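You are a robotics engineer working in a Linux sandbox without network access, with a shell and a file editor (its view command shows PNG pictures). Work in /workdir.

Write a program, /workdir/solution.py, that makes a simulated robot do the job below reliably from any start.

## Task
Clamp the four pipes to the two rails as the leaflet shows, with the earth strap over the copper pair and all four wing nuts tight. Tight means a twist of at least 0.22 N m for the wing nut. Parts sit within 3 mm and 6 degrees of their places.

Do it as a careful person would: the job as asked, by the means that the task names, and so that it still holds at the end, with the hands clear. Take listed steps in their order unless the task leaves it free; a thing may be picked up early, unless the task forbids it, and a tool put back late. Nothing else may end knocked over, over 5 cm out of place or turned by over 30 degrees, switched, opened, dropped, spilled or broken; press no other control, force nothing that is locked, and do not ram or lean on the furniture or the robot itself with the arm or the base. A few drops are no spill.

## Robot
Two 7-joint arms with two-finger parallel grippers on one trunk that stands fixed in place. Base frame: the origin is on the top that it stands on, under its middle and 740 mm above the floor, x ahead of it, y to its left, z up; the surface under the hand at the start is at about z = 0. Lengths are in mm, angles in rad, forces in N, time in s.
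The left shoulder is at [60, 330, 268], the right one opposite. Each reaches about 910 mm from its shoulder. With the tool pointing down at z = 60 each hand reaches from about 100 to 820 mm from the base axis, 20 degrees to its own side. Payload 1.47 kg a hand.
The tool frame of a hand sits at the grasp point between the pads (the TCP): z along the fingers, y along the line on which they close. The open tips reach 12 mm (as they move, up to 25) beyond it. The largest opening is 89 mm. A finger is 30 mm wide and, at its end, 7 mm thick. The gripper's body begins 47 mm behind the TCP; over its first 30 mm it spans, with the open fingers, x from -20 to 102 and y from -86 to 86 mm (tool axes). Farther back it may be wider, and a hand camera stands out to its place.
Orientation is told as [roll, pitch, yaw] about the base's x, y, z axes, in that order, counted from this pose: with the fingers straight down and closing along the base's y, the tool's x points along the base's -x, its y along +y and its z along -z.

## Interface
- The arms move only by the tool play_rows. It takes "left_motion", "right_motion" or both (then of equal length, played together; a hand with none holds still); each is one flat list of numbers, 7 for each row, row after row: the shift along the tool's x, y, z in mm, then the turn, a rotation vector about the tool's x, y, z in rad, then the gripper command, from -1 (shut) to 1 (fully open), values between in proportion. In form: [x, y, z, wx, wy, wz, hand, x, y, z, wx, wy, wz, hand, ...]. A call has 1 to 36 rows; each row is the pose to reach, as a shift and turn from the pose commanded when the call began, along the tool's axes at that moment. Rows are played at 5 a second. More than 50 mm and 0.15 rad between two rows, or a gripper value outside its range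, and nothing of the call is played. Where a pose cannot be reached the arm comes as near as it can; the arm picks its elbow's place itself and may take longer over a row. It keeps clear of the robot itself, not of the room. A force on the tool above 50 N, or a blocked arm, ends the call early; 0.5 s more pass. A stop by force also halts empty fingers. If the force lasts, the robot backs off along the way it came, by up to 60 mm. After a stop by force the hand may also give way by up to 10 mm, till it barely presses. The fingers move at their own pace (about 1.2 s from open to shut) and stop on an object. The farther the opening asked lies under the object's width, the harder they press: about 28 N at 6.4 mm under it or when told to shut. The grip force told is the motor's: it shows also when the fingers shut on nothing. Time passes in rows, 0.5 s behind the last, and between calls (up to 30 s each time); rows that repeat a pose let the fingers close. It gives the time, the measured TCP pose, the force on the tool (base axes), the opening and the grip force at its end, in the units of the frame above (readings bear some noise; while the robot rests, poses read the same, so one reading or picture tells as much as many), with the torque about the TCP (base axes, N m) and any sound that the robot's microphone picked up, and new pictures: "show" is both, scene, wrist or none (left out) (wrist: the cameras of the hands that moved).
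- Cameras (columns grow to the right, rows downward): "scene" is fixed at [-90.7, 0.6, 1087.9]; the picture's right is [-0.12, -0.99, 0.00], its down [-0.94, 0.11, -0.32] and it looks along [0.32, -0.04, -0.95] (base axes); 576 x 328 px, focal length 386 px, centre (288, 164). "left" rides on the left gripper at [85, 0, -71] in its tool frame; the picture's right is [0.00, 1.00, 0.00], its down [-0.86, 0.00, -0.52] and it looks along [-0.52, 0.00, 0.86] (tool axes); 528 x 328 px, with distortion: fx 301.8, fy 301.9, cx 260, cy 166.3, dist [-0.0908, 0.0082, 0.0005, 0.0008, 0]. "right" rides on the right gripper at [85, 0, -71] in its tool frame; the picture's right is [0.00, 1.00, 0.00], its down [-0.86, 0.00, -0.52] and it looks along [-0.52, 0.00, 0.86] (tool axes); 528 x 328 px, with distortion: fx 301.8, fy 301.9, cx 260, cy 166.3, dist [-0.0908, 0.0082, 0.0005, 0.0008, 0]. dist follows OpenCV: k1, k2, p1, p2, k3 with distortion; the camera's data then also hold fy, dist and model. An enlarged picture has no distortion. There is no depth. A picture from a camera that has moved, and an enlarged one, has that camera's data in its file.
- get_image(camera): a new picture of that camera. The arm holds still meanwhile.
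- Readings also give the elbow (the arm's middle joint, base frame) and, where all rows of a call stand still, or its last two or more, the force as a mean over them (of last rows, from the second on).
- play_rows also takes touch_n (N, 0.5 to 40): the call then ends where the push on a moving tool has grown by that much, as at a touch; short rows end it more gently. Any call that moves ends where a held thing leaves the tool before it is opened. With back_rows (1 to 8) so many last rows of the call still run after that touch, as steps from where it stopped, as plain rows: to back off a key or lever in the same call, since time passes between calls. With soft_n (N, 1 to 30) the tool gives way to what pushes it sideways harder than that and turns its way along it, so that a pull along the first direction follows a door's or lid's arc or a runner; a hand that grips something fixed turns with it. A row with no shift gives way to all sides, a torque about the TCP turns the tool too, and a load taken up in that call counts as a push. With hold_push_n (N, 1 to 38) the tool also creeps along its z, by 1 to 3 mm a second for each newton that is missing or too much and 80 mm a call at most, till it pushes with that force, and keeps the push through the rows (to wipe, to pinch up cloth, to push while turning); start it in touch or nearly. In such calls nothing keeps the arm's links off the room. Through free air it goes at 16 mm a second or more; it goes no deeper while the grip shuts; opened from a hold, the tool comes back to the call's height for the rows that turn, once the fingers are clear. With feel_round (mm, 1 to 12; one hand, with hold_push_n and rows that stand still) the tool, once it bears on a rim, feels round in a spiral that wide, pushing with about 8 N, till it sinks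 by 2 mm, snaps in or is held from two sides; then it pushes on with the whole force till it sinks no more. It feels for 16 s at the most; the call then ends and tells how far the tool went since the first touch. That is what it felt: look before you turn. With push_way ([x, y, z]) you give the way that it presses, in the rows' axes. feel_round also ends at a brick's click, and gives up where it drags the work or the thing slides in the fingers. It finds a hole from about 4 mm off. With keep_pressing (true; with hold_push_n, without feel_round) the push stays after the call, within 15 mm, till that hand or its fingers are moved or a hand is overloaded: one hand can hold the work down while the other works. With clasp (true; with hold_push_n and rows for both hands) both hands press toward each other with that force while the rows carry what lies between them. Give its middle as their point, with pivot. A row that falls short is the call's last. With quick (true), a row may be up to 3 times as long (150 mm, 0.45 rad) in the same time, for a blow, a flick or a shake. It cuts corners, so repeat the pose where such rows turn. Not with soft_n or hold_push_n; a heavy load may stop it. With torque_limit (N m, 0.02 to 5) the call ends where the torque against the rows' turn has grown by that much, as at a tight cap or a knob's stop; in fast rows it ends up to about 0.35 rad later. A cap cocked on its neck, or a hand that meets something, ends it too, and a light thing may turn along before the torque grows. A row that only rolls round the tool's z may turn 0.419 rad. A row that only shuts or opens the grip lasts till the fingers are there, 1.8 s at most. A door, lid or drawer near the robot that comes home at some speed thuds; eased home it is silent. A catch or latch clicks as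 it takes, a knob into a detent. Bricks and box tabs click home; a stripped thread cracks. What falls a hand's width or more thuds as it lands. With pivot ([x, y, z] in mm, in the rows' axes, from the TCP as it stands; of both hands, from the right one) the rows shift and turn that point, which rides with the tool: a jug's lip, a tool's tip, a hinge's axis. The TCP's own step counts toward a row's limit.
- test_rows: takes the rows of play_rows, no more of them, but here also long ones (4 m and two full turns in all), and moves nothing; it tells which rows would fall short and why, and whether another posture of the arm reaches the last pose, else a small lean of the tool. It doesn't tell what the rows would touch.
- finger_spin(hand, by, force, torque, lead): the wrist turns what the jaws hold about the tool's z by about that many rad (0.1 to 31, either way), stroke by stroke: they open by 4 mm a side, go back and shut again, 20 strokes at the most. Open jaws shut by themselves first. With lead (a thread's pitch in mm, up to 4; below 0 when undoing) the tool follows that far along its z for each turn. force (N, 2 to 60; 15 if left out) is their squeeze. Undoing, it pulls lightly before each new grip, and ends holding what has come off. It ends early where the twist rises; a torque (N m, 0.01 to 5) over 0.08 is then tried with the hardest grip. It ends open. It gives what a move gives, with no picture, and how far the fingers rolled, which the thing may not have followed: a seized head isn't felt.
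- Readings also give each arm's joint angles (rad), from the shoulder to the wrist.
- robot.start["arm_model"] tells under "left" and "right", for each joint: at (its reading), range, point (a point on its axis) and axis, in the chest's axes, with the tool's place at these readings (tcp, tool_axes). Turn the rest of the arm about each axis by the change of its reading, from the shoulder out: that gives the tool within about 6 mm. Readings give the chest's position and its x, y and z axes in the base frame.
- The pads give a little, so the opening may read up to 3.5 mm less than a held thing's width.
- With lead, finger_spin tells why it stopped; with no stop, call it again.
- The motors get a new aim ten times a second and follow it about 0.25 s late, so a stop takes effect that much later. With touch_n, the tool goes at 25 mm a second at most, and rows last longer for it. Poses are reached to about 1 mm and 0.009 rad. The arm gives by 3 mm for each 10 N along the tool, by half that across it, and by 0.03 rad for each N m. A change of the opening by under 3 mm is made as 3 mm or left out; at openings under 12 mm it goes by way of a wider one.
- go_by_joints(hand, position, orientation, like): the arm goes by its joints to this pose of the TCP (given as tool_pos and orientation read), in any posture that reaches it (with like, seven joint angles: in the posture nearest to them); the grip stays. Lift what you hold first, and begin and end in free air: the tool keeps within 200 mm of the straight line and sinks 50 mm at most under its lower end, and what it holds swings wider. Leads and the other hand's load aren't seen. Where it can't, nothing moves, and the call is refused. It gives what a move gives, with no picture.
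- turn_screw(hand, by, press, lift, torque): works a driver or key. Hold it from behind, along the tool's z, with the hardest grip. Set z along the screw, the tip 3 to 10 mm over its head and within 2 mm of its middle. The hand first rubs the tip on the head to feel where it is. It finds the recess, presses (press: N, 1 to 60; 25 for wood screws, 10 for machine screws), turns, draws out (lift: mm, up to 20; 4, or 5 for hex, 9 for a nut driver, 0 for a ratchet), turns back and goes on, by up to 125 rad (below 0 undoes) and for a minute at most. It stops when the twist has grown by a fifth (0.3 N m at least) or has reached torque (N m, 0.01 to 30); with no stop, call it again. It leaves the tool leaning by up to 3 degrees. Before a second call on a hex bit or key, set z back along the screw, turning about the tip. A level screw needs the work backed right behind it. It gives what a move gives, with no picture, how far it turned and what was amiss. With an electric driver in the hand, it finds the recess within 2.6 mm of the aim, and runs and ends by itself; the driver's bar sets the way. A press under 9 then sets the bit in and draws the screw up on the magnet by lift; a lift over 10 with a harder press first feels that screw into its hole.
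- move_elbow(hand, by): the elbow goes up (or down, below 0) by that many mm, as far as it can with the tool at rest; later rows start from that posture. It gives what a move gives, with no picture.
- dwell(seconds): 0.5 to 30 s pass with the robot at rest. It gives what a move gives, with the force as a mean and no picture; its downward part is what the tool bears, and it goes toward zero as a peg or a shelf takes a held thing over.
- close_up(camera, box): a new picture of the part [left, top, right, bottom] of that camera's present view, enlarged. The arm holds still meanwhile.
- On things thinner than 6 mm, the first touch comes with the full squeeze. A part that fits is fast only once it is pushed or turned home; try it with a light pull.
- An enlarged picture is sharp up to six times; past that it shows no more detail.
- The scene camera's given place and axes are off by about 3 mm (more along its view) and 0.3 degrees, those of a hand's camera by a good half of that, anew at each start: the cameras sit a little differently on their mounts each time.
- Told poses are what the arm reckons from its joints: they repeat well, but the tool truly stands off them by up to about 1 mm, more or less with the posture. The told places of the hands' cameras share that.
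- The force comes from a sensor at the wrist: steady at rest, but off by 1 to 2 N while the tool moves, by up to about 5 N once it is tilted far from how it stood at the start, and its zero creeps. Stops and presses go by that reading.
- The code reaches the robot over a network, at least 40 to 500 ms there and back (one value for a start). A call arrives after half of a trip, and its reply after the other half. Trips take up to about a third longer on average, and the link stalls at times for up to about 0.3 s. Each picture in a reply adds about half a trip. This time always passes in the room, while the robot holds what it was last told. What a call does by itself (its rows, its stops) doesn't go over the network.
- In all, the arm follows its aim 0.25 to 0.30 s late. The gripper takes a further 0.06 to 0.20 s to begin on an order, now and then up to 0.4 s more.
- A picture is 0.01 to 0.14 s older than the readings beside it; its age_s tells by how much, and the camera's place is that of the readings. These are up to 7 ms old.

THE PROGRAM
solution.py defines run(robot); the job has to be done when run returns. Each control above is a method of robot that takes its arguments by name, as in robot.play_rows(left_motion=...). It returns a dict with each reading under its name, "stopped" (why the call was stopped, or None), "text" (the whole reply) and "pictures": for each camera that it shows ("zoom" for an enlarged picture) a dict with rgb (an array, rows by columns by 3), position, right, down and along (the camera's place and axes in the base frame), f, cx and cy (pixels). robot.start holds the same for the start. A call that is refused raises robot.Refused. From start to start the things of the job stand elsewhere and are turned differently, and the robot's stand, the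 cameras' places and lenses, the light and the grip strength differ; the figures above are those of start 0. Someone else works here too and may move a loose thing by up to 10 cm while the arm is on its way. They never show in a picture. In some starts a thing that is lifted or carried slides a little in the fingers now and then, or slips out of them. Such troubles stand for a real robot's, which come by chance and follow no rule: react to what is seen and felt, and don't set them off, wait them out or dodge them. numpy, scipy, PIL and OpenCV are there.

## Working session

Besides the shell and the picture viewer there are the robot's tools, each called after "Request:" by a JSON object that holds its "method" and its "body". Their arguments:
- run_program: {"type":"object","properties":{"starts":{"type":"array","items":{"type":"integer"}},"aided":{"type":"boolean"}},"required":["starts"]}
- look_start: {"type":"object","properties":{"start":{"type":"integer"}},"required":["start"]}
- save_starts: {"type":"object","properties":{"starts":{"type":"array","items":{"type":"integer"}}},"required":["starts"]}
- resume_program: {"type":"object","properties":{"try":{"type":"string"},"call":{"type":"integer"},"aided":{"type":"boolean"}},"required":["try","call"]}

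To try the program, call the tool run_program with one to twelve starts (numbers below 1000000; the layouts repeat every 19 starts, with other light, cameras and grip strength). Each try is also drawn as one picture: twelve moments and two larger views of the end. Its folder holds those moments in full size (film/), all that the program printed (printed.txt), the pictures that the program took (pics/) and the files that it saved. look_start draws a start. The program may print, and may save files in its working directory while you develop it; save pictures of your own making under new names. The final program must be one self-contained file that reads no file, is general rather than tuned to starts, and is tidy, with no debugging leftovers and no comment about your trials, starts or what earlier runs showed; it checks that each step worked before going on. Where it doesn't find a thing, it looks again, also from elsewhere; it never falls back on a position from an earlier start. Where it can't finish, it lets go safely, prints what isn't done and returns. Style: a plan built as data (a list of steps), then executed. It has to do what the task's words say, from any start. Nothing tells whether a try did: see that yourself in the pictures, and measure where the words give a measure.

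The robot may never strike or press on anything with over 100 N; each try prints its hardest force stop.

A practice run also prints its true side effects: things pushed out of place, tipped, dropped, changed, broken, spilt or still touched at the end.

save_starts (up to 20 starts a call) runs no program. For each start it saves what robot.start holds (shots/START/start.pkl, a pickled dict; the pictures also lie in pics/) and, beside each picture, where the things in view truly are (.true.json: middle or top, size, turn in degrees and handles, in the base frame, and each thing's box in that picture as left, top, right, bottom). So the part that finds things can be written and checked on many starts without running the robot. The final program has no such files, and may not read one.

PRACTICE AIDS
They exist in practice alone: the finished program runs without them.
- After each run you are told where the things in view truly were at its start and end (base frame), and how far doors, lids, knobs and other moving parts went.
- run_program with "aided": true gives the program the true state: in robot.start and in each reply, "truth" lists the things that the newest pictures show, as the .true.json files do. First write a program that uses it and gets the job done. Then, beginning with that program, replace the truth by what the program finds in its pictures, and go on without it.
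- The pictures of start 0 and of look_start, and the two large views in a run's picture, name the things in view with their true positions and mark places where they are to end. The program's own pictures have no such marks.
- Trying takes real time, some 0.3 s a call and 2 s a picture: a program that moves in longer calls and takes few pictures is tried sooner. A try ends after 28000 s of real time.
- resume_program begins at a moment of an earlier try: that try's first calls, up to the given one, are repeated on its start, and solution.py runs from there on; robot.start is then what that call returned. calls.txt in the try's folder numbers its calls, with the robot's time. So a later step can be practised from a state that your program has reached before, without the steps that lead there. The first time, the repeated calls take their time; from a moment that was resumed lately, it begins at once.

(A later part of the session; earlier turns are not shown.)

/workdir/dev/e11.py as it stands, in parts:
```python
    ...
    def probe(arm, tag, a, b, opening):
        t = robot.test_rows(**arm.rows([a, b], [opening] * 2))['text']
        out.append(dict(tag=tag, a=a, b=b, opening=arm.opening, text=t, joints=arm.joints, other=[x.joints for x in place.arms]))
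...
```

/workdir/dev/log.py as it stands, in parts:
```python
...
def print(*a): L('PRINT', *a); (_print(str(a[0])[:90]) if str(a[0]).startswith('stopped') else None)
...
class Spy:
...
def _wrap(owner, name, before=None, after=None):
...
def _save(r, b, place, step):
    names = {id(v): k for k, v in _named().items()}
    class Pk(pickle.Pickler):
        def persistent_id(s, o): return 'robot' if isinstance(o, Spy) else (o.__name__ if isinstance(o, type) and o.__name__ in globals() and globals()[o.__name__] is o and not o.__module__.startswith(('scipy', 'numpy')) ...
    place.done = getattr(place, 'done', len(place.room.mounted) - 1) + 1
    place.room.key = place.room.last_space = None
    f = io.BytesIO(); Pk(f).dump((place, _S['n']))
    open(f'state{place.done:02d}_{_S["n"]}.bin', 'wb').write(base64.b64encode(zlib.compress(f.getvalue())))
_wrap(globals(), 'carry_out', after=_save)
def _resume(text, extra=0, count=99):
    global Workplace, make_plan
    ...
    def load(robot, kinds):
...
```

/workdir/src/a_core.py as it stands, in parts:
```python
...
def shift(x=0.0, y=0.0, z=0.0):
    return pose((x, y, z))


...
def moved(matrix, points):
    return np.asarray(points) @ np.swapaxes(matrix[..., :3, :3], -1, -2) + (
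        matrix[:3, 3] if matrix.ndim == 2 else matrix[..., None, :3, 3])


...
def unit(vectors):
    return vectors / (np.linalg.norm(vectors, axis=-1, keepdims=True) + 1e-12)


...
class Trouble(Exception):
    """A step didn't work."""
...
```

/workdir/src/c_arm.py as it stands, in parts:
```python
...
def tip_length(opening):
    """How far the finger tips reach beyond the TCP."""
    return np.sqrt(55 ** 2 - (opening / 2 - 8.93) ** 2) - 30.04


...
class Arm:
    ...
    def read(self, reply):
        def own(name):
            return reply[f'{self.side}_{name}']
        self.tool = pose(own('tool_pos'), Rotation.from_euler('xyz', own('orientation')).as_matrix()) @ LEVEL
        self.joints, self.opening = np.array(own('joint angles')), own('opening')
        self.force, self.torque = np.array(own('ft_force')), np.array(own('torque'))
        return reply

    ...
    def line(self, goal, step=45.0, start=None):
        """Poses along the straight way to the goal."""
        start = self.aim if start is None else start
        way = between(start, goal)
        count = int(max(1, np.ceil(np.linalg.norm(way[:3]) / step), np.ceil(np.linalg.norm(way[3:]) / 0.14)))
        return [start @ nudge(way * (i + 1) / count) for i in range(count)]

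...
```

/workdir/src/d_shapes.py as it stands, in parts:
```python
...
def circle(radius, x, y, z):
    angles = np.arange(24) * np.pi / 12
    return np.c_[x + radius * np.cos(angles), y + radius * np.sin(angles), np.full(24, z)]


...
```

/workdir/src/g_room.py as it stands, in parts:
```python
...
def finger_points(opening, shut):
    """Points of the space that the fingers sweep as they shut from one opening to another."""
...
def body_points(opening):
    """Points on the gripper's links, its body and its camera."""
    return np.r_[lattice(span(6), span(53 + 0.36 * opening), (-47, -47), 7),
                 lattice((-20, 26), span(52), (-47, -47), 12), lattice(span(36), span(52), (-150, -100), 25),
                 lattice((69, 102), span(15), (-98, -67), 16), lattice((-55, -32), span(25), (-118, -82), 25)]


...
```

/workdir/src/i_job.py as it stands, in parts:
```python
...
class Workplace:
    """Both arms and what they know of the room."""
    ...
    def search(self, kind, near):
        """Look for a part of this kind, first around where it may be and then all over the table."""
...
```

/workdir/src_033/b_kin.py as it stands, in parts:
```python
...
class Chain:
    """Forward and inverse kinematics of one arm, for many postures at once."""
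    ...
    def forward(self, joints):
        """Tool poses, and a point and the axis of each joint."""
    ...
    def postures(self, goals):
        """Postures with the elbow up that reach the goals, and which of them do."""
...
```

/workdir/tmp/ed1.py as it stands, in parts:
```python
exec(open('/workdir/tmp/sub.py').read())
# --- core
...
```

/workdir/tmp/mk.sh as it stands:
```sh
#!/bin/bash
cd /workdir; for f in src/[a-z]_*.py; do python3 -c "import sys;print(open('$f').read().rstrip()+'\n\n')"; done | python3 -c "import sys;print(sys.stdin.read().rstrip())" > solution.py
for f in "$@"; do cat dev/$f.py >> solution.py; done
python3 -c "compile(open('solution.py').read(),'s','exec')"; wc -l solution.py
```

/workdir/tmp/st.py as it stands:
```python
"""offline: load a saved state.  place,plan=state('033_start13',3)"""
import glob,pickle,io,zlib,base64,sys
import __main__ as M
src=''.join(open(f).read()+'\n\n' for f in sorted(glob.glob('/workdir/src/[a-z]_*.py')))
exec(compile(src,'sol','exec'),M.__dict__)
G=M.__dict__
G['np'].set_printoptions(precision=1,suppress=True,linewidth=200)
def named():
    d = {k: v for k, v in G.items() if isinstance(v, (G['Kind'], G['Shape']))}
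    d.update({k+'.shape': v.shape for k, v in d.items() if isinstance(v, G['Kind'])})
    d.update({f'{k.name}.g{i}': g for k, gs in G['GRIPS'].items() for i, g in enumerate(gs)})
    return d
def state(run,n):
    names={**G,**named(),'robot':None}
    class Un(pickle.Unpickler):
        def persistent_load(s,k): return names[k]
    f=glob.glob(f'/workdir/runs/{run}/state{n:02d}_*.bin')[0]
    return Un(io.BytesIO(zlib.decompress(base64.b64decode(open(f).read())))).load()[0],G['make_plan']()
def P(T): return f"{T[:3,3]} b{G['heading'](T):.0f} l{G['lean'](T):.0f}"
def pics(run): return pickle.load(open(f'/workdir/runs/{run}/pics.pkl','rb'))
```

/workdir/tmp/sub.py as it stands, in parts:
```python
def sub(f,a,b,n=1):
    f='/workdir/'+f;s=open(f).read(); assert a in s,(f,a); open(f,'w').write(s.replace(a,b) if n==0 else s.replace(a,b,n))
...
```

```bash
cd /workdir/tmp && cat > t_self2.py <<'E'
from st import *
import re,pickle
from scipy.optimize import least_squares
out=pickle.load(open('/workdir/runs/037_start0/probe.pkl','rb'))
S=pickle.load(open('/workdir/shots/0/start.pkl','rb'))
ch={'own':Chain(S,'right'),'other':Chain(S,'left')}; c=ch['own'].shoulder
rows=[]
for o in out:
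    m=re.search(r'row (\d)[^(]*\(row (\d): ([^;]*); short by ([\d.]+) mm and ([\d.]+) rad',o['text'])
    if m and m.group(2)=='2':
        way=unit((o['a']-o['b'])[:3,3]); T=shift(*way*float(m.group(4)))@o['b']
        q,ok=ch[o['tag'][0]].postures(T)
        rows.append(dict(tag=o['tag'],op=o['opening'],T=T,way=way,why=m.group(3),q=q[0],ok=ok[0],r=30+float(m.group(4)),ang=float(m.group(5))))
pickle.dump(rows,open('self.pkl','wb'))
for r in rows:
    if 'joint 4' in r['why'] and r['ok'] and r['r']>100: print(r['tag'],r['r'],np.round(r['q'],2).tolist())
oth=[r for r in rows if r['tag'][0]=='other']
for op in (0,48):
  for az in (90,70,50,30,10):
    print(op,az,' '.join(f"l{r['tag'][2]}t{r['tag'][3]}p{r['tag'][4]}:{r['r']:.0f}{'o' if 'other' in r['why'] else ''}" for r in sorted(oth,key=lambda r:(r['tag'][2],abs(r['tag'][3]),abs(r['tag'][4]))) if r['tag'][1]==az and abs(r['op']-op)<9))
E
python3 t_self2.py | cut -c1-700 | tail -32
```

```text
('own', np.int64(10), np.int64(-20), np.int64(-90)) 137.0 [-0.41, -0.47, 0.0, 3.16, -0.38, 0.78, 2.23]
('own', np.int64(10), np.int64(-20), np.int64(-90)) 137.0 [-0.41, -0.47, 0.0, 3.16, -0.38, 0.78, 2.23]
('own', np.int64(10), np.int64(-20), np.int64(-60)) 137.0 [-0.41, -0.46, 0.0, 3.16, -0.38, 0.77, 1.71]
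('own', np.int64(20), np.int64(0), np.int64(60)) 115.0 [-0.79, -0.48, 0.0, 3.15, -0.0, 0.82, -1.05]
('own', np.int64(20), np.int64(0), np.int64(60)) 115.0 [-0.79, -0.48, 0.0, 3.15, -0.0, 0.82, -1.05]
('own', np.int64(10), np.int64(-20), np.int64(-90)) 139.0 [-0.42, -0.45, 0.0, 3.15, -0.39, 0.77, 2.23]
0 90 l0t0p-30:122 l0t0p150:158 l0t20p-30:114o l10t0p-90:108 l20t0p-30:83 l20t0p-90:94 l30t20p-30:68 l30t20p-180:97 l45t20p-90:64
0 70 l0t0p-10:126o l0t0p-130:126o l0t0p-130:126o l0t-20p-100:118 l0t-20p170:163 l10t0p-70:113 l10t0p-100:111 l10t0p110:113 l10t0p140:111 l10t-20p-10:100 l10t-20p-40:99 l10t20p-70:113 l20t0p20:80 l20t20p20:80 l20t-20p-100:91 l20t20p110:100 l20t20p170:127 l20t20p170:127 l30t0p-130:78 l45t0p110:160 l45t0p140:64 l45t0p-160:66 l45t-20p-160:178
0 50 l0t0p-20:156o l0t0p100:156o l0t0p130:156o l0t0p130:156o l0t0p-170:176 l0t-20p10:114 l0t20p-20:152o l0t20p-110:150o l10t0p130:114 l10t0p160:142 l10t0p-170:155 l10t20p-50:108o l20t0p-50:96 l20t0p100:106 l20t0p-170:131 l20t-20p40:81 l20t20p100:107 l30t0p10:78 l30t20p-20:80 l30t20p-50:83 l30t-20p-170:99 l45t0p40:70 l45t-20p10:66 l45t-20p-20:68 l45t-20p100:66 l45t-20p-110:66 l45t20p130:71 l45t20p-170:72
0 30 l0t0p150:176o l0t0p-180:179o l10t0p120:126o l10t0p-150:139 l10t-20p0:99 l10t-20p60:104 l10t20p-90:129o l20t0p30:89 l20t0p-150:116 l20t-20p120:104 l30t0p-30:82 l30t-20p0:81 l30t20p0:82 l30t20p0:82 l30t-20p30:81 l30t-20p120:90 l45t0p60:74 l45t0p-90:75 l45t0p-120:74 l45t0p120:74 l45t0p-150:75 l45t-20p0:72 l45t-20p30:72 l45t20p-30:75 l45t20p60:74 l45t20p-180:75
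0 10 l0t0p-10:186o l0t0p80:190o l0t0p80:190o l0t-20p20:121 l0t-20p-130:146 l0t-20p140:133 l10t0p50:146o l10t0p50:146o l10t0p-70:139o l10t0p80:149o l10t0p-100:138o l10t0p-130:136o l10t0p-160:155 l10t0p170:160 l10t-20p-10:100 l10t-20p-10:100 l10t-20p50:103 l10t-20p50:103 l10t-20p-70:122 l10t-20p-70:122 l10t-20p-130:122 l10t-20p140:117 l20t0p50:108o l20t0p170:136 l20t-20p-10:89 l20t-20p-10:89 l20t-20p20:89 l30t0p-160:108 l30t0p170:111 l30t-20p-10:85 l30t-20p50:83 l30t-20p80:96 l30t-20p-130:86 l45t0p-10:76 l45t0p20:76 l45t0p50:75 l45t0p50:75 l45t0p170:78 l45t-20p50:74 l45t-20p80:75
48 90 l0t0p60:136 l0t-20p150:147 l10t0p120:119 l10t0p-120:122 l10t20p0:96 l10t20p-30:96 l10t20p150:144 l20t20p-30:86 l20t20p-30:86 l20t20p-180:124
48 70 l0t0p-10:124o l0t0p-100:144 l0t0p110:145 l0t0p140:136 l0t20p-70:139o l0t20p-160:161 l10t-20p110:127 l10t20p-130:111 l10t-20p140:107 l10t-20p140:107 l20t0p20:81 l20t0p170:128 l20t20p-40:96 l20t20p-100:116 l20t20p110:114 l20t20p-160:113 l30t0p-100:100 l30t0p-130:91 l30t0p170:102 l30t20p-40:93 l30t-20p-100:98 l30t-20p110:99 l45t0p-10:70 l45t0p-70:94 l45t0p-70:94 l45t0p110:158
48 50 l0t0p-80:155o l0t0p-110:155o l0t0p-140:155o l0t0p-170:176 l0t-20p40:114 l10t0p10:105o l10t0p-20:105o l10t0p-80:138 l10t0p-110:128 l10t0p-140:116 l10t20p-140:114o l10t20p160:152 l20t0p-20:92 l20t0p-20:92 l20t0p40:96 l20t0p40:96 l20t0p-50:105 l20t0p100:119 l20t0p100:119 l20t0p160:119 l20t-20p-20:94 l20t20p-80:122 l20t20p100:122 l30t0p40:92 l30t0p-80:105 l30t-20p-20:89 l30t-20p40:88 l30t20p40:94 l30t20p100:107 l30t20p160:103 l45t0p160:83 l45t0p-170:73 l45t20p10:71 l45t20p-20:80 l45t-20p40:85 l45t-20p100:99 l45t-20p-170:66
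48 30 l10t0p30:125o l10t0p-60:131o l10t0p-180:159 l10t-20p-90:136 l20t0p60:107 l20t0p60:107 l20t0p-120:107 l20t-20p30:91 l20t20p-30:99o l30t0p-30:96 l30t0p60:105 l30t0p60:105 l30t0p-90:109 l30t0p-90:109 l30t0p-150:96 l30t0p-180:110 l30t20p-90:109 l30t-20p-120:102 l30t-20p150:97 l30t20p-180:109 l45t0p-30:91 l45t0p30:86 l45t0p-180:76 l45t20p-60:104 l45t20p-150:87
48 10 l0t-20p-10:119 l0t-20p-70:155 l0t-20p-100:149 l0t-20p140:133 l10t0p-10:142o l10t0p80:149o l10t0p-160:155 l10t0p-160:155 l10t-20p80:136 l20t0p-10:103o l20t0p20:105o l20t0p-40:107 l20t0p-160:132 l20t-20p-100:122 l30t0p50:105 l30t0p80:113 l30t0p-100:111 l30t-20p50:103 l30t-20p140:103 l30t-20p-160:108 l45t0p20:84 l45t0p-40:98 l45t0p170:79 l45t-20p50:100
```

```bash
cd /workdir/tmp && cat > t_self3.py <<'E'
from st import *
import pickle
from scipy.optimize import least_squares
rows=[r for r in pickle.load(open('self.pkl','rb')) if r['ok'] and 'joint' not in r['why'] and r['ang']<0.02 and not (r['r']>155 and r['tag'][-3]>=40)]
S=pickle.load(open('/workdir/shots/0/start.pkl','rb'))
ch={'own':Chain(S,'right'),'other':Chain(S,'left')}; c=ch['own'].shoulder
T=np.array([r['T'] for r in rows]); op=np.array([r['op'] for r in rows])
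fw=[ch[r['tag'][0]].forward(r['q'][None]) for r in rows]
J6=np.array([f[1][0,5] for f in fw]); EL=np.array([f[1][0,3] for f in fw]); own=np.array([r['tag'][0]=='own' for r in rows])
def gaps(p):
    z0,z1,fa,fz,fR,la,lz,lR,bz,bR,cx,cz,cR,wR,jR,wz=p
    def d(P):
        return np.hypot(np.linalg.norm(P[:,:2]-c[:2],axis=1),P[:,2]-np.clip(P[:,2],z0,z1))
    def at(x,y,z): return T[:,:3,3]+T[:,:3,0]*np.reshape(x,(-1,1))+T[:,:3,1]*np.reshape(y,(-1,1))+T[:,:3,2]*np.reshape(z,(-1,1))
    tl=tip_length(op)
    return np.array([np.minimum(*(d(at(0,s*(op/2+fa),tl+fz)) for s in (1,-1)))-fR,np.minimum(*(d(at(0,s*(la+0.36*op),lz)) for s in (1,-1)))-lR,d(at(0,0,bz))-bR,d(at(cx,0,cz))-cR,d(at(0,0,wz))-wR,d(J6)-jR]).T
p0=np.array([50,300,5,-15,80,30,-45,85,-100,110,85,-80,90,130,120,-247.])
rng=np.random.default_rng(0); best=None
for i in range(25):
    r=least_squares(lambda p:np.r_[gaps(p).min(1),(p-p0)*0.02],p0+rng.normal(size=len(p0))*8*(i>0),loss='soft_l1',f_scale=2)
    if best is None or r.cost<best.cost: best=r
print(dict(zip('z0,z1,fa,fz,fR,la,lz,lR,bz,bR,cx,cz,cR,wR,jR,wz'.split(','),best.x.round(1).tolist())))
g=gaps(best.x); m=g.min(1); print(np.percentile(m,[0,2,10,50,90,98,100]))
for k in range(6):
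  for o in (True,False):
    s=(g.argmin(1)==k)&(own==o)
    if s.any(): print(k,o,s.sum(),np.percentile(m[s],[0,10,50,90,100]))
for i in np.argsort(-abs(m))[:30]: print([int(x) if not isinstance(x,str) else x for x in rows[i]['tag']],op[i].round(),rows[i]['r'],rows[i]['why'][-9:],g[i].round(),rows[i]['q'].round(1), J6[i].round())
E
python3 t_self3.py
```

```text
{'z0': 351.1, 'z1': 351.1, 'fa': -8.5, 'fz': -17.8, 'fR': 343.7, 'la': 22.3, 'lz': -50.4, 'lR': 73.7, 'bz': -98.1, 'bR': 270.5, 'cx': 75.8, 'cz': -122.1, 'cR': 222.3, 'wR': 122.6, 'jR': 96.6, 'wz': -255.7}
[-13.   -6.7  -3.7  -0.1   5.4  12.8  56.9]
0 True 296 [-4.8 -2.9 -0.5  4.2 16.3]
0 False 130 [-5.2 -3.1  0.4  4.2 12.5]
2 False 69 [-13.   -7.9  -0.7  13.1  25.4]
3 True 18 [-2.2 -1.1  0.9 14.4 56.9]
3 False 38 [-10.7  -6.1  -1.2   5.4  11.6]
['own', 0, -20, -150] 48.0 260.0 ot's body [ 78. 309.  83.  57. 168. 129.] [-0.6 -0.1  0.   2.9 -0.7  0.6 -2.8] [ 236. -449.  274.]
['other', 10, 0, 0, 80] 0.0 190.0 other arm [ 34. 248.  25.  74.  80. 115.] [1.3 0.9 0.  1.3 0.  0.9 2.9] [ 225. -224.  273.]
['other', 10, 0, 0, 80] 0.0 190.0 other arm [ 34. 248.  25.  74.  80. 115.] [1.3 0.9 0.  1.3 0.  0.9 2.9] [ 225. -224.  273.]
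['other', 10, 0, 0, -10] 0.0 186.0 other arm [ 36. 256.  23. 108.  76. 112.] [1.3 0.9 0.  1.3 0.  0.9 1.3] [ 222. -225.  273.]
['own', 0, 40, 150] 48.0 158.0 ot's body [ 23. 251.  41.  19. 152. 108.] [-1.5 -0.1  0.   3.   0.7  0.9  2.4] [  75. -510.  256.]
['other', 70, 0, -20, 170] 0.0 163.0 ot's body [ 23. 241.  18.  19.  85. 168.] [ 1.5  0.4  0.   2.2 -0.7  0.5  0.1] [ 69. -81. 263.]
['other', 70, 0, 20, -160] 48.0 161.0 ot's body [ 19. 232.  18.  28.  84. 133.] [ 1.3  0.6  0.   1.9  0.4  0.9 -0.5] [ 170. -144.  274.]
['own', 0, -40, -90] 48.0 146.0 ot's body [ 16. 241.  35.  19. 145. 101.] [-0.  -0.2  0.   3.  -0.6  0.9  2.9] [ 233. -337.  256.]
['other', 10, 10, 0, 80] 0.0 149.0 other arm [ 16. 232.  15.  67.  88. 112.] [1.3 0.9 0.  1.3 0.2 1.  2.7] [ 223. -226.  272.]
['other', 10, 0, -20, -70] 48.0 155.0 ot's body [ 15. 226.  14.  40.  79. 153.] [1.3 0.7 0.  1.8 0.1 0.3 0.2] [ 174. -144.  230.]
['other', 90, 0, 0, -30] 0.0 122.0 ot's body [  8. 223. -13.  57.  18. 116.] [1.6 0.5 0.  2.  0.  0.7 2.6] [  60. -132.  273.]
['other', 10, 10, 0, 50] 0.0 146.0 other arm [ 16. 234.  13.  89.  85. 110.] [1.3 0.9 0.  1.3 0.2 1.  2.2] [ 220. -227.  272.]
['other', 10, 10, 0, 50] 0.0 146.0 other arm [ 16. 234.  13.  89.  85. 110.] [1.3 0.9 0.  1.3 0.2 1.  2.2] [ 220. -227.  272.]
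['own', 0, -40, 90] 0.0 128.0 ot's body [ 13. 240.  26. 126. 136.  90.] [ 0.  -0.2  0.   3.1 -0.6  0.9 -0.2] [ 221. -325.  257.]
['other', 10, 10, 0, 80] 48.0 149.0 other arm [ 13. 223.  16.  68.  88. 113.] [1.3 0.9 0.  1.3 0.2 1.  2.7] [ 223. -226.  271.]
['own', 10, 40, 150] 48.0 137.0 ot's body [ 17. 251.  39.  12. 163. 117.] [-1.5 -0.1  0.   3.   0.5  0.9  2.6] [  78. -519.  254.]
['own', 0, -40, 60] 48.0 119.0 ot's body [ 12. 247.  23. 129. 132.  85.] [ 0.1 -0.2  0.   3.1 -0.6  0.9  0.3] [ 215. -320.  256.]
['other', 50, 0, 20, -20] 0.0 152.0 other arm [ 20. 242.  12. 100.  77. 107.] [1.3 0.8 0.  1.5 0.2 1.2 1.7] [ 204. -205.  280.]
['other', 30, 0, 0, 150] 0.0 176.0 other arm [ 29. 247.  17.  12.  66. 127.] [ 1.3  0.7  0.   1.7  0.   0.8 -1.8] [ 193. -169.  273.]
['other', 10, 10, 0, -10] 48.0 142.0 other arm [ 17. 242.  11. 104.  82. 107.] [1.3 0.9 0.  1.3 0.2 1.  1.2] [ 217. -227.  270.]
['own', 10, -40, -90] 0.0 125.0 ot's body [ 11. 240.  33.  25. 156. 109.] [-0.1 -0.1  0.   3.  -0.5  0.9  2.7] [ 242. -339.  255.]
['other', 70, 0, 0, -130] 0.0 126.0 other arm [  8. 222. -11.   2.  21. 116.] [1.5 0.5 0.  1.9 0.  0.7 0.4] [  97. -136.  273.]
['other', 70, 0, 0, -10] 0.0 126.0 other arm [ 10. 228. -11.  63.  21. 116.] [1.5 0.5 0.  1.9 0.  0.7 2.5] [  97. -136.  273.]
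['other', 70, 0, 0, -130] 0.0 126.0 other arm [  8. 222. -11.   2.  21. 116.] [1.5 0.5 0.  1.9 0.  0.7 0.4] [  97. -136.  273.]
['own', 0, -40, -90] 0.0 133.0 ot's body [ 14. 242.  28.  11. 139.  93.] [ 0.  -0.2  0.   3.1 -0.6  0.9  2.9] [ 224. -328.  257.]
['other', 70, 0, 0, -10] 48.0 124.0 other arm [  9. 229. -11.  63.  20. 115.] [1.5 0.5 0.  1.9 0.  0.7 2.5] [  97. -138.  272.]
['other', 10, 10, -20, -130] 0.0 122.0 ot's body [ 10. 234.   8. -11.  90. 136.] [ 1.4  0.7  0.   1.8  0.5  0.3 -1.2] [ 159. -154.  236.]
['other', 50, 0, 20, -110] 0.0 150.0 other arm [ 17. 232.  11.  69.  75. 105.] [1.3 0.8 0.  1.5 0.2 1.2 0.1] [ 203. -207.  279.]
['own', 30, -40, -150] 48.0 101.0 ot's body [ 10. 258.  46.  15. 197. 150.] [-0.1  0.1  0.   2.9 -0.3  1.  -2.9] [ 277. -358.  238.]
['own', 0, -40, 60] 0.0 113.0 ot's body [ 10. 243.  20. 126. 129.  82.] [ 0.1 -0.2  0.   3.1 -0.5  0.9  0.3] [ 211. -315.  257.]
```

```bash
cd /workdir/tmp && cat > t_self4.py <<'E'
from st import *
import pickle
rows=[r for r in pickle.load(open('self.pkl','rb')) if r['ok'] and 'joint' not in r['why'] and r['ang']<0.02]
S=pickle.load(open('/workdir/shots/0/start.pkl','rb'))
ch={'own':Chain(S,'right'),'other':Chain(S,'left')}; c=ch['own'].shoulder
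im=np.full((2,800,600,3),255,np.uint8)
for r in rows:
    k=int(r['tag'][0]!='own'); T=r['T']; op=int(r['op'])
    f=ch[r['tag'][0]].forward(r['q'][None])
    fl=np.r_[circle(42,0,0,-170),circle(42,0,0,-210),circle(45,0,0,-247)]
    b=body_points(op)
    for pts,col in ((finger_points(op,op),(0,0,0)),(b[(b[:,0]<60)&(b[:,2]>-50)],(255,0,0)),(b[(b[:,0]<60)&(b[:,2]<-50)],(255,200,0)),(b[b[:,0]>60],(0,0,255)),(fl,(0,160,0))):
        P=moved(T,pts); rr=np.linalg.norm(P[:,:2]-c[:2],axis=1)
        for x,z in zip(rr,P[:,2]):
            if x<200 and z>0: im[k,int(799-z*2),int(x*3)]=col
    x=np.linalg.norm(f[1][0,5,:2]-c[:2]); cv2.circle(im[k],(int(x*3),int(799-2*f[1][0,5,2])),2,(255,0,255),-1)
for k in (0,1):
    for x in range(0,200,20): cv2.line(im[k],(x*3,0),(x*3,799),(200,200,200)); cv2.putText(im[k],str(x),(x*3,12),0,.4,(0,0,0))
    for z in range(0,400,50): cv2.putText(im[k],str(z),(0,799-z*2),0,.4,(0,0,0))
cv2.imwrite('a.png',np.hstack(im))
E
python3 t_self4.py
```

```text
(no output)
```

View /workdir/tmp/a.png

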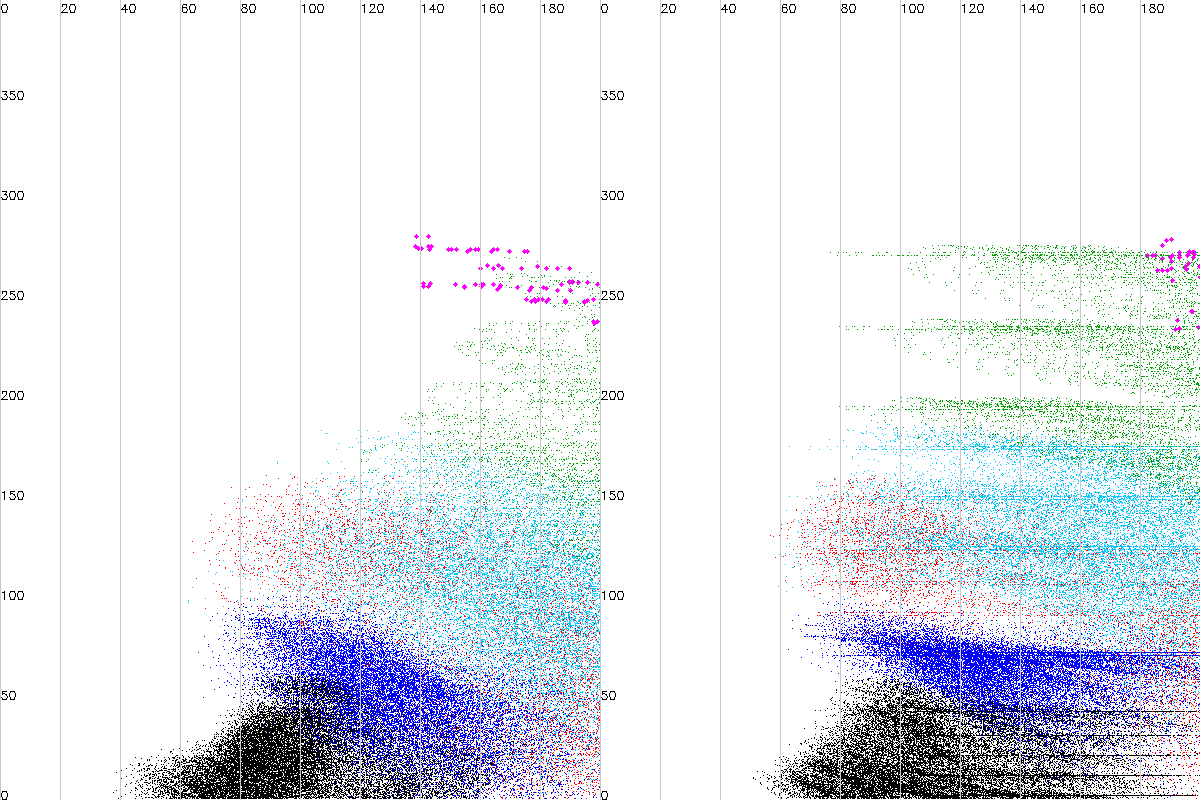

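```bash
cd /workdir/tmp && cat > t_self3.py <<'E'
from st import *
import pickle
from scipy.optimize import least_squares
rows=[r for r in pickle.load(open('self.pkl','rb')) if r['ok'] and 'joint' not in r['why'] and r['ang']<0.02 and not (r['r']>155 and r['tag'][-3]>=40) and r['r']<250]
S=pickle.load(open('/workdir/shots/0/start.pkl','rb'))
ch={'own':Chain(S,'right'),'other':Chain(S,'left')}; c=ch['own'].shoulder
T=np.array([r['T'] for r in rows]); op=np.array([r['op'] for r in rows])
fw=[ch[r['tag'][0]].forward(r['q'][None]) for r in rows]
J6=np.array([f[1][0,5] for f in fw]); EL=np.array([f[1][0,3] for f in fw]); own=np.array([r['tag'][0]=='own' for r in rows])
Q=np.array([r['q'] for r in rows])
names='z0,fa,fz,fR,la,lz,lR,cx,cz,cR,wR,wz,q4,wR2,jR'.split(',')
def gaps(p):
    z0,fa,fz,fR,la,lz,lR,cx,cz,cR,wR,wz,q4,wR2,jR=p
    def d(P):
        return np.hypot(np.linalg.norm(P[:,:2]-c[:2],axis=1),np.minimum(0,P[:,2]-z0))
    def at(x,y,z): return T[:,:3,3]+T[:,:3,0]*np.reshape(x,(-1,1))+T[:,:3,1]*np.reshape(y,(-1,1))+T[:,:3,2]*np.reshape(z,(-1,1))
    tl=tip_length(op)
    return np.array([np.minimum(*(d(at(0,s*(op/2+fa),tl+fz)) for s in (1,-1)))-fR,np.minimum(*(d(at(0,s*(la+0.36*op),lz)) for s in (1,-1)))-lR,d(at(cx,0,cz))-cR,d(at(0,0,wz))-np.where(own,wR,wR2),np.where(own,(q4/100-Q[:,3])*200,d(J6)-jR)]).T
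p0=np.array([50,5,-25,90,30,-45,85,85,-80,85,185,-247.,305,125,190])
rng=np.random.default_rng(0); best=None
for i in range(25):
    r=least_squares(lambda p:np.r_[gaps(p).min(1),(p-p0)*0.1],p0+rng.normal(size=len(p0))*6*(i>0),loss='soft_l1',f_scale=2)
    if best is None or r.cost<best.cost: best=r
print(dict(zip(names,best.x.round(1).tolist())))
g=gaps(best.x); m=g.min(1); print(np.percentile(m,[0,2,10,50,90,98,100]))
for k in range(g.shape[1]):
  for o in (True,False):
    s=(g.argmin(1)==k)&(own==o)
    if s.any(): print(k,o,s.sum(),np.percentile(m[s],[0,10,50,90,100]))
for i in np.argsort(-abs(m))[:25]: print([int(x) if not isinstance(x,str) else x for x in rows[i]['tag']],op[i].round(),rows[i]['r'],rows[i]['why'][-9:],g[i].round(),rows[i]['q'].round(1), J6[i].round())
E
python3 t_self3.py
```

```text
{'z0': 382.8, 'fa': -8.8, 'fz': -19.7, 'fR': 373.6, 'la': 30.0, 'lz': -45.0, 'lR': 85.0, 'cx': 63.1, 'cz': -112.7, 'cR': 264.6, 'wR': 185.0, 'wz': -257.5, 'q4': 313.0, 'wR2': 158.9, 'jR': 220.1}
[-10.1  -4.9  -3.4  -0.2   5.   10.5  19.2]
0 True 291 [-5.2 -3.3 -0.6  3.9 15. ]
0 False 168 [-5.1 -3.   0.4  5.8 18.8]
2 True 17 [-3.2 -2.1 -0.2 11.  19.2]
2 False 47 [-10.1  -5.6  -0.7   6.   16.4]
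3 False 3 [-1.8 -1.3  0.6  1.2  1.3]
4 True 5 [-2.7 -1.4  0.8  7.8  8.7]
4 False 19 [-6.4 -4.9  0.6  4.6  4.8]
['own', 0, 40, 150] 48.0 158.0 ot's body [ 20. 268.  19. 107.  26.] [-1.5 -0.1  0.   3.   0.7  0.9  2.4] [  75. -510.  256.]
['other', 50, 0, 0, -20] 0.0 156.0 other arm [ 19. 260.  61.  26.  19.] [1.4 0.5 0.  1.9 0.  0.7 1.9] [ 147. -136.  273.]
['other', 50, 0, 0, 100] 0.0 156.0 other arm [ 16. 251.  26.  26.  19.] [ 1.4  0.5  0.   1.9  0.   0.7 -2.3] [ 146. -136.  273.]
['other', 70, 0, -20, 170] 0.0 163.0 ot's body [ 20. 259.  16.  63.  56.] [ 1.5  0.4  0.   2.2 -0.7  0.5  0.1] [ 69. -81. 263.]
['other', 70, 0, 20, -160] 48.0 161.0 ot's body [ 16. 250.  23.  62.  22.] [ 1.3  0.6  0.   1.9  0.4  0.9 -0.5] [ 170. -144.  274.]
['own', 0, -40, -90] 48.0 146.0 ot's body [ 15. 261.  16. 100.  21.] [-0.  -0.2  0.   3.  -0.6  0.9  2.9] [ 233. -337.  256.]
['other', 50, 0, 0, -110] 48.0 155.0 other arm [ 14. 247.  21.  26.  19.] [1.4 0.6 0.  1.9 0.  0.7 0.3] [ 146. -137.  272.]
['other', 50, 0, 0, -80] 48.0 155.0 other arm [ 14. 246.  38.  26.  19.] [1.4 0.6 0.  1.9 0.  0.7 0.9] [ 146. -137.  272.]
['other', 10, 0, -20, -70] 48.0 155.0 ot's body [ 13. 246.  28.  58.  46.] [1.3 0.7 0.  1.8 0.1 0.3 0.2] [ 174. -144.  230.]
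['own', 10, 40, 150] 48.0 137.0 ot's body [ 15. 269.  13. 118.  32.] [-1.5 -0.1  0.   3.   0.5  0.9  2.6] [  78. -519.  254.]
['own', 0, -40, 90] 0.0 128.0 ot's body [ 11. 260. 103.  91.  13.] [ 0.  -0.2  0.   3.1 -0.6  0.9 -0.2] [ 221. -325.  257.]
['other', 70, 0, 0, 110] 48.0 145.0 ot's body [ 10. 244.  16.  17.  23.] [ 1.5  0.5  0.   2.   0.   0.6 -1.7] [ 102. -118.  272.]
['other', 90, 0, -20, 150] 48.0 147.0 ot's body [ 10. 242.  25.  52.  27.] [ 1.7  0.5  0.   2.  -0.5  0.7  0. ] [   4. -118.  269.]
['other', 10, 10, -20, -130] 0.0 122.0 ot's body [  9. 255. -10.  69.  29.] [ 1.4  0.7  0.   1.8  0.5  0.3 -1.2] [ 159. -154.  236.]
['own', 10, -40, -90] 0.0 125.0 ot's body [ 10. 258.  19. 111.  27.] [-0.1 -0.1  0.   3.  -0.5  0.9  2.7] [ 242. -339.  255.]
['other', 70, 0, 0, -100] 48.0 144.0 ot's body [ 10. 243.  21.  17.  22.] [1.5 0.5 0.  2.  0.  0.6 1. ] [ 102. -119.  272.]
['other', 70, 0, -20, -100] 0.0 118.0 ot's body [  6. 246. -10.  33.  21.] [ 1.6  0.5  0.   2.  -0.6  0.6  1.6] [  51. -122.  262.]
['own', 30, -40, -150] 48.0 101.0 ot's body [ 10. 278.  15. 152.  53.] [-0.1  0.1  0.   2.9 -0.3  1.  -2.9] [ 277. -358.  238.]
['other', 30, 0, 0, 150] 0.0 176.0 other arm [ 26. 267.  10.  43.  16.] [ 1.3  0.7  0.   1.7  0.   0.8 -1.8] [ 193. -169.  273.]
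['own', 20, 40, 150] 0.0 115.0 ot's body [ 11. 271.  10. 131.  40.] [-1.5 -0.   0.   2.9  0.4  1.   2.7] [  80. -531.  249.]
['other', 50, 0, 0, 130] 0.0 156.0 other arm [ 17. 254.  10.  26.  19.] [ 1.4  0.5  0.   1.9  0.   0.7 -1.8] [ 146. -136.  273.]
['other', 50, 0, 0, 130] 0.0 156.0 other arm [ 17. 254.  10.  26.  19.] [ 1.4  0.5  0.   1.9  0.   0.7 -1.8] [ 146. -136.  273.]
['own', 0, -40, -90] 0.0 133.0 ot's body [ 13. 261.   9.  94.  15.] [ 0.  -0.2  0.   3.1 -0.6  0.9  2.9] [ 224. -328.  257.]
['own', 0, -40, 60] 48.0 119.0 ot's body [ 11. 268. 105.  87.   9.] [ 0.1 -0.2  0.   3.1 -0.6  0.9  0.3] [ 215. -320.  256.]
['own', 0, -40, 120] 0.0 127.0 ot's body [  9. 250.  86.  91.  12.] [ 0.  -0.2  0.   3.1 -0.6  0.9 -0.8] [ 220. -324.  257.]
```

```bash
cd /workdir/tmp && python3 - <<'E'
s=open('t_self3.py').read()
s=s.replace("z0,fa,fz,fR,la,lz,lR,cx,cz,cR,wR,wz,q4,wR2,jR=p","z0,fa,fz,fR,la,lz,lR,cx,cz,cR,wR,wz,q4,wR2,jR=p; z0=np.clip(z0,0,110)")
s=s.replace("(la+0.36*op),lz))","(la+0*op),lz))").replace("p0=np.array([50,5,-25,90,30,-45,85,85,-80,85,185,-247.,305,125,190])","p0=np.array([70,5,-15,90,0,-35,108,85,-80,95,185,-247.,305,125,190])")
open('t_self3.py','w').write(s)
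E
python3 t_self3.py | cut -c1-200 | head -30
```

```text
{'z0': 110.0, 'fa': -0.7, 'fz': -18.2, 'fR': 126.4, 'la': 61.8, 'lz': -62.7, 'lR': 91.3, 'cx': 80.5, 'cz': -88.9, 'cR': 97.5, 'wR': 187.4, 'wz': -244.8, 'q4': 313.1, 'wR2': 124.0, 'jR': 193.1}
[-28.   -9.9  -5.3  -0.1   5.1  10.4  19.6]
0 True 239 [-9.  -3.6 -0.7  4.2 10.2]
0 False 94 [-6.8 -3.3  1.5  4.9 14.1]
1 True 46 [-9.  -8.1  1.6  8.  17.8]
1 False 50 [-28.  -16.3  -1.2   8.8  10.4]
2 True 11 [-3.3 -0.6  1.6  3.1  7.3]
2 False 45 [-10.5  -7.   -0.4   5.2  12.2]
3 False 3 [-2.  -1.6 -0.   1.6  2. ]
4 True 17 [-2.4 -1.8 -0.3  7.7 11.4]
4 False 45 [-10.5  -6.7  -0.    9.4  19.6]
['other', 90, 10, 0, -90] 0.0 108.0 ot's body [ 16. -28.  53.  31.  37.] [1.6 0.5 0.  2.1 0.  0.4 1.6] [  60. -100.  256.]
['other', 90, 20, 0, -90] 0.0 94.0 ot's body [  8. -25.  58.  62.  65.] [1.6 0.5 0.  2.2 0.  0.1 1.6] [ 60. -72. 231.]
['other', 70, 10, 0, -100] 0.0 111.0 ot's body [ 18. -23.  44.  34.  31.] [1.5 0.5 0.  2.1 0.2 0.4 0.8] [  96. -108.  258.]
['other', 50, 0, 0, -20] 0.0 156.0 other arm [ 53.  57. 136.  32.  20.] [1.4 0.5 0.  1.9 0.  0.7 1.9] [ 147. -136.  273.]
['other', 50, 0, 0, 130] 0.0 156.0 other arm [53. 26. 24. 32. 19.] [ 1.4  0.5  0.   1.9  0.   0.7 -1.8] [ 146. -136.  273.]
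['other', 50, 0, 0, 130] 0.0 156.0 other arm [53. 26. 24. 32. 19.] [ 1.4  0.5  0.   1.9  0.   0.7 -1.8] [ 146. -136.  273.]
['own', 0, -40, -90] 48.0 146.0 ot's body [29. 18. 49. 38. 21.] [-0.  -0.2  0.   3.  -0.6  0.9  2.9] [ 233. -337.  256.]
['other', 70, 20, -20, -100] 0.0 91.0 ot's body [  7. -18.  31.  76.  45.] [ 1.5  0.5  0.   2.1 -1.2  0.2  2.2] [101. -95. 240.]
['other', 70, 10, 0, 110] 0.0 113.0 ot's body [ 20. -16.  32.  36.  33.] [ 1.5  0.5  0.   2.1  0.2  0.4 -1.8] [  97. -107.  258.]
['other', 70, 10, 0, -70] 0.0 113.0 ot's body [ 20. -16.  79.  36.  33.] [1.5 0.5 0.  2.1 0.2 0.4 1.3] [  97. -107.  258.]
['other', 30, 0, 0, 150] 0.0 176.0 other arm [71. 65. 16. 52. 16.] [ 1.3  0.7  0.   1.7  0.   0.8 -1.8] [ 193. -169.  273.]
['other', 70, 0, -20, -100] 0.0 118.0 ot's body [ 22. -16.  13.  26.  15.] [ 1.6  0.5  0.   2.  -0.6  0.6  1.6] [  51. -122.  262.]
['other', 50, 0, -20, 40] 48.0 114.0 ot's body [ 14.  22. 100.  22.  24.] [ 1.5  0.5  0.   2.  -0.7  0.4 -2.6] [  99. -117.  250.]
['other', 70, 10, -20, -40] 0.0 99.0 ot's body [ 10. -13.  84.  46.  32.] [ 1.5  0.5  0.   2.1 -0.8  0.4  2.8] [  71. -105.  250.]
['own', 20, -40, 150] 0.0 97.0 ot's body [13. 12. 22. 53. 32.] [-0.  -0.1  0.   3.  -0.4  1.  -1.7] [ 248. -338.  249.]
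['other', 90, 0, -20, 150] 48.0 147.0 ot's body [33. 27. 12. 49. 27.] [ 1.7  0.5  0.   2.  -0.5  0.7  0. ] [   4. -118.  269.]
['other', 50, 20, 0, 100] 0.0 106.0 ot's body [ 17. -12.  56.  74.  29.] [ 1.4  0.6  0.   2.   0.6  0.5 -2.8] [ 137. -121.  253.]
['own', 0, -40, 0] 0.0 124.0 ot's body [ 29.  33. 121.  25.  11.] [ 0.  -0.2  0.   3.1 -0.6  0.9  1.3] [ 218. -322.  257.]
['other', 70, 10, -20, -10] 0.0 100.0 ot's body [ 11.  19. 102.  47.  33.] [ 1.5  0.5  0.   2.1 -0.8  0.4 -2.9] [  71. -105.  250.]
```

```bash
cd /workdir && python3 - <<'E'
exec(open('/workdir/tmp/sub.py').read())
sub('/workdir/dev/log.py',"_wrap(globals(), 'carry_out', after=_save)","_wrap(globals(), 'carry_out', after=_save)\n_wrap(Workplace, 'survey', after=lambda r, b, s: _save(r, b, s, None))")
E
cat > dev/surv.py <<'E'

def carry_out(place, step): raise Trouble('enough')
Workplace.withdraw = lambda s, a: None
E
cat tmp/sub.py; tmp/mk.sh log surv
```

```text
def sub(f,a,b,n=1):
    f='/workdir/'+f;s=open(f).read(); assert a in s,(f,a); open(f,'w').write(s.replace(a,b) if n==0 else s.replace(a,b,n))
def between_(f,a,b,new):
    f='/workdir/'+f;s=open(f).read();i=s.index(a);j=s.index(b,i+1) if b else len(s);open(f,'w').write(s[:i]+new+s[j:])
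2203 solution.pyTraceback (most recent call last):
  File "<stdin>", line 2, in <module>
  File "<string>", line 2, in sub
FileNotFoundError: [Errno 2] No such file or directory: '/workdir//workdir/dev/log.py'
```

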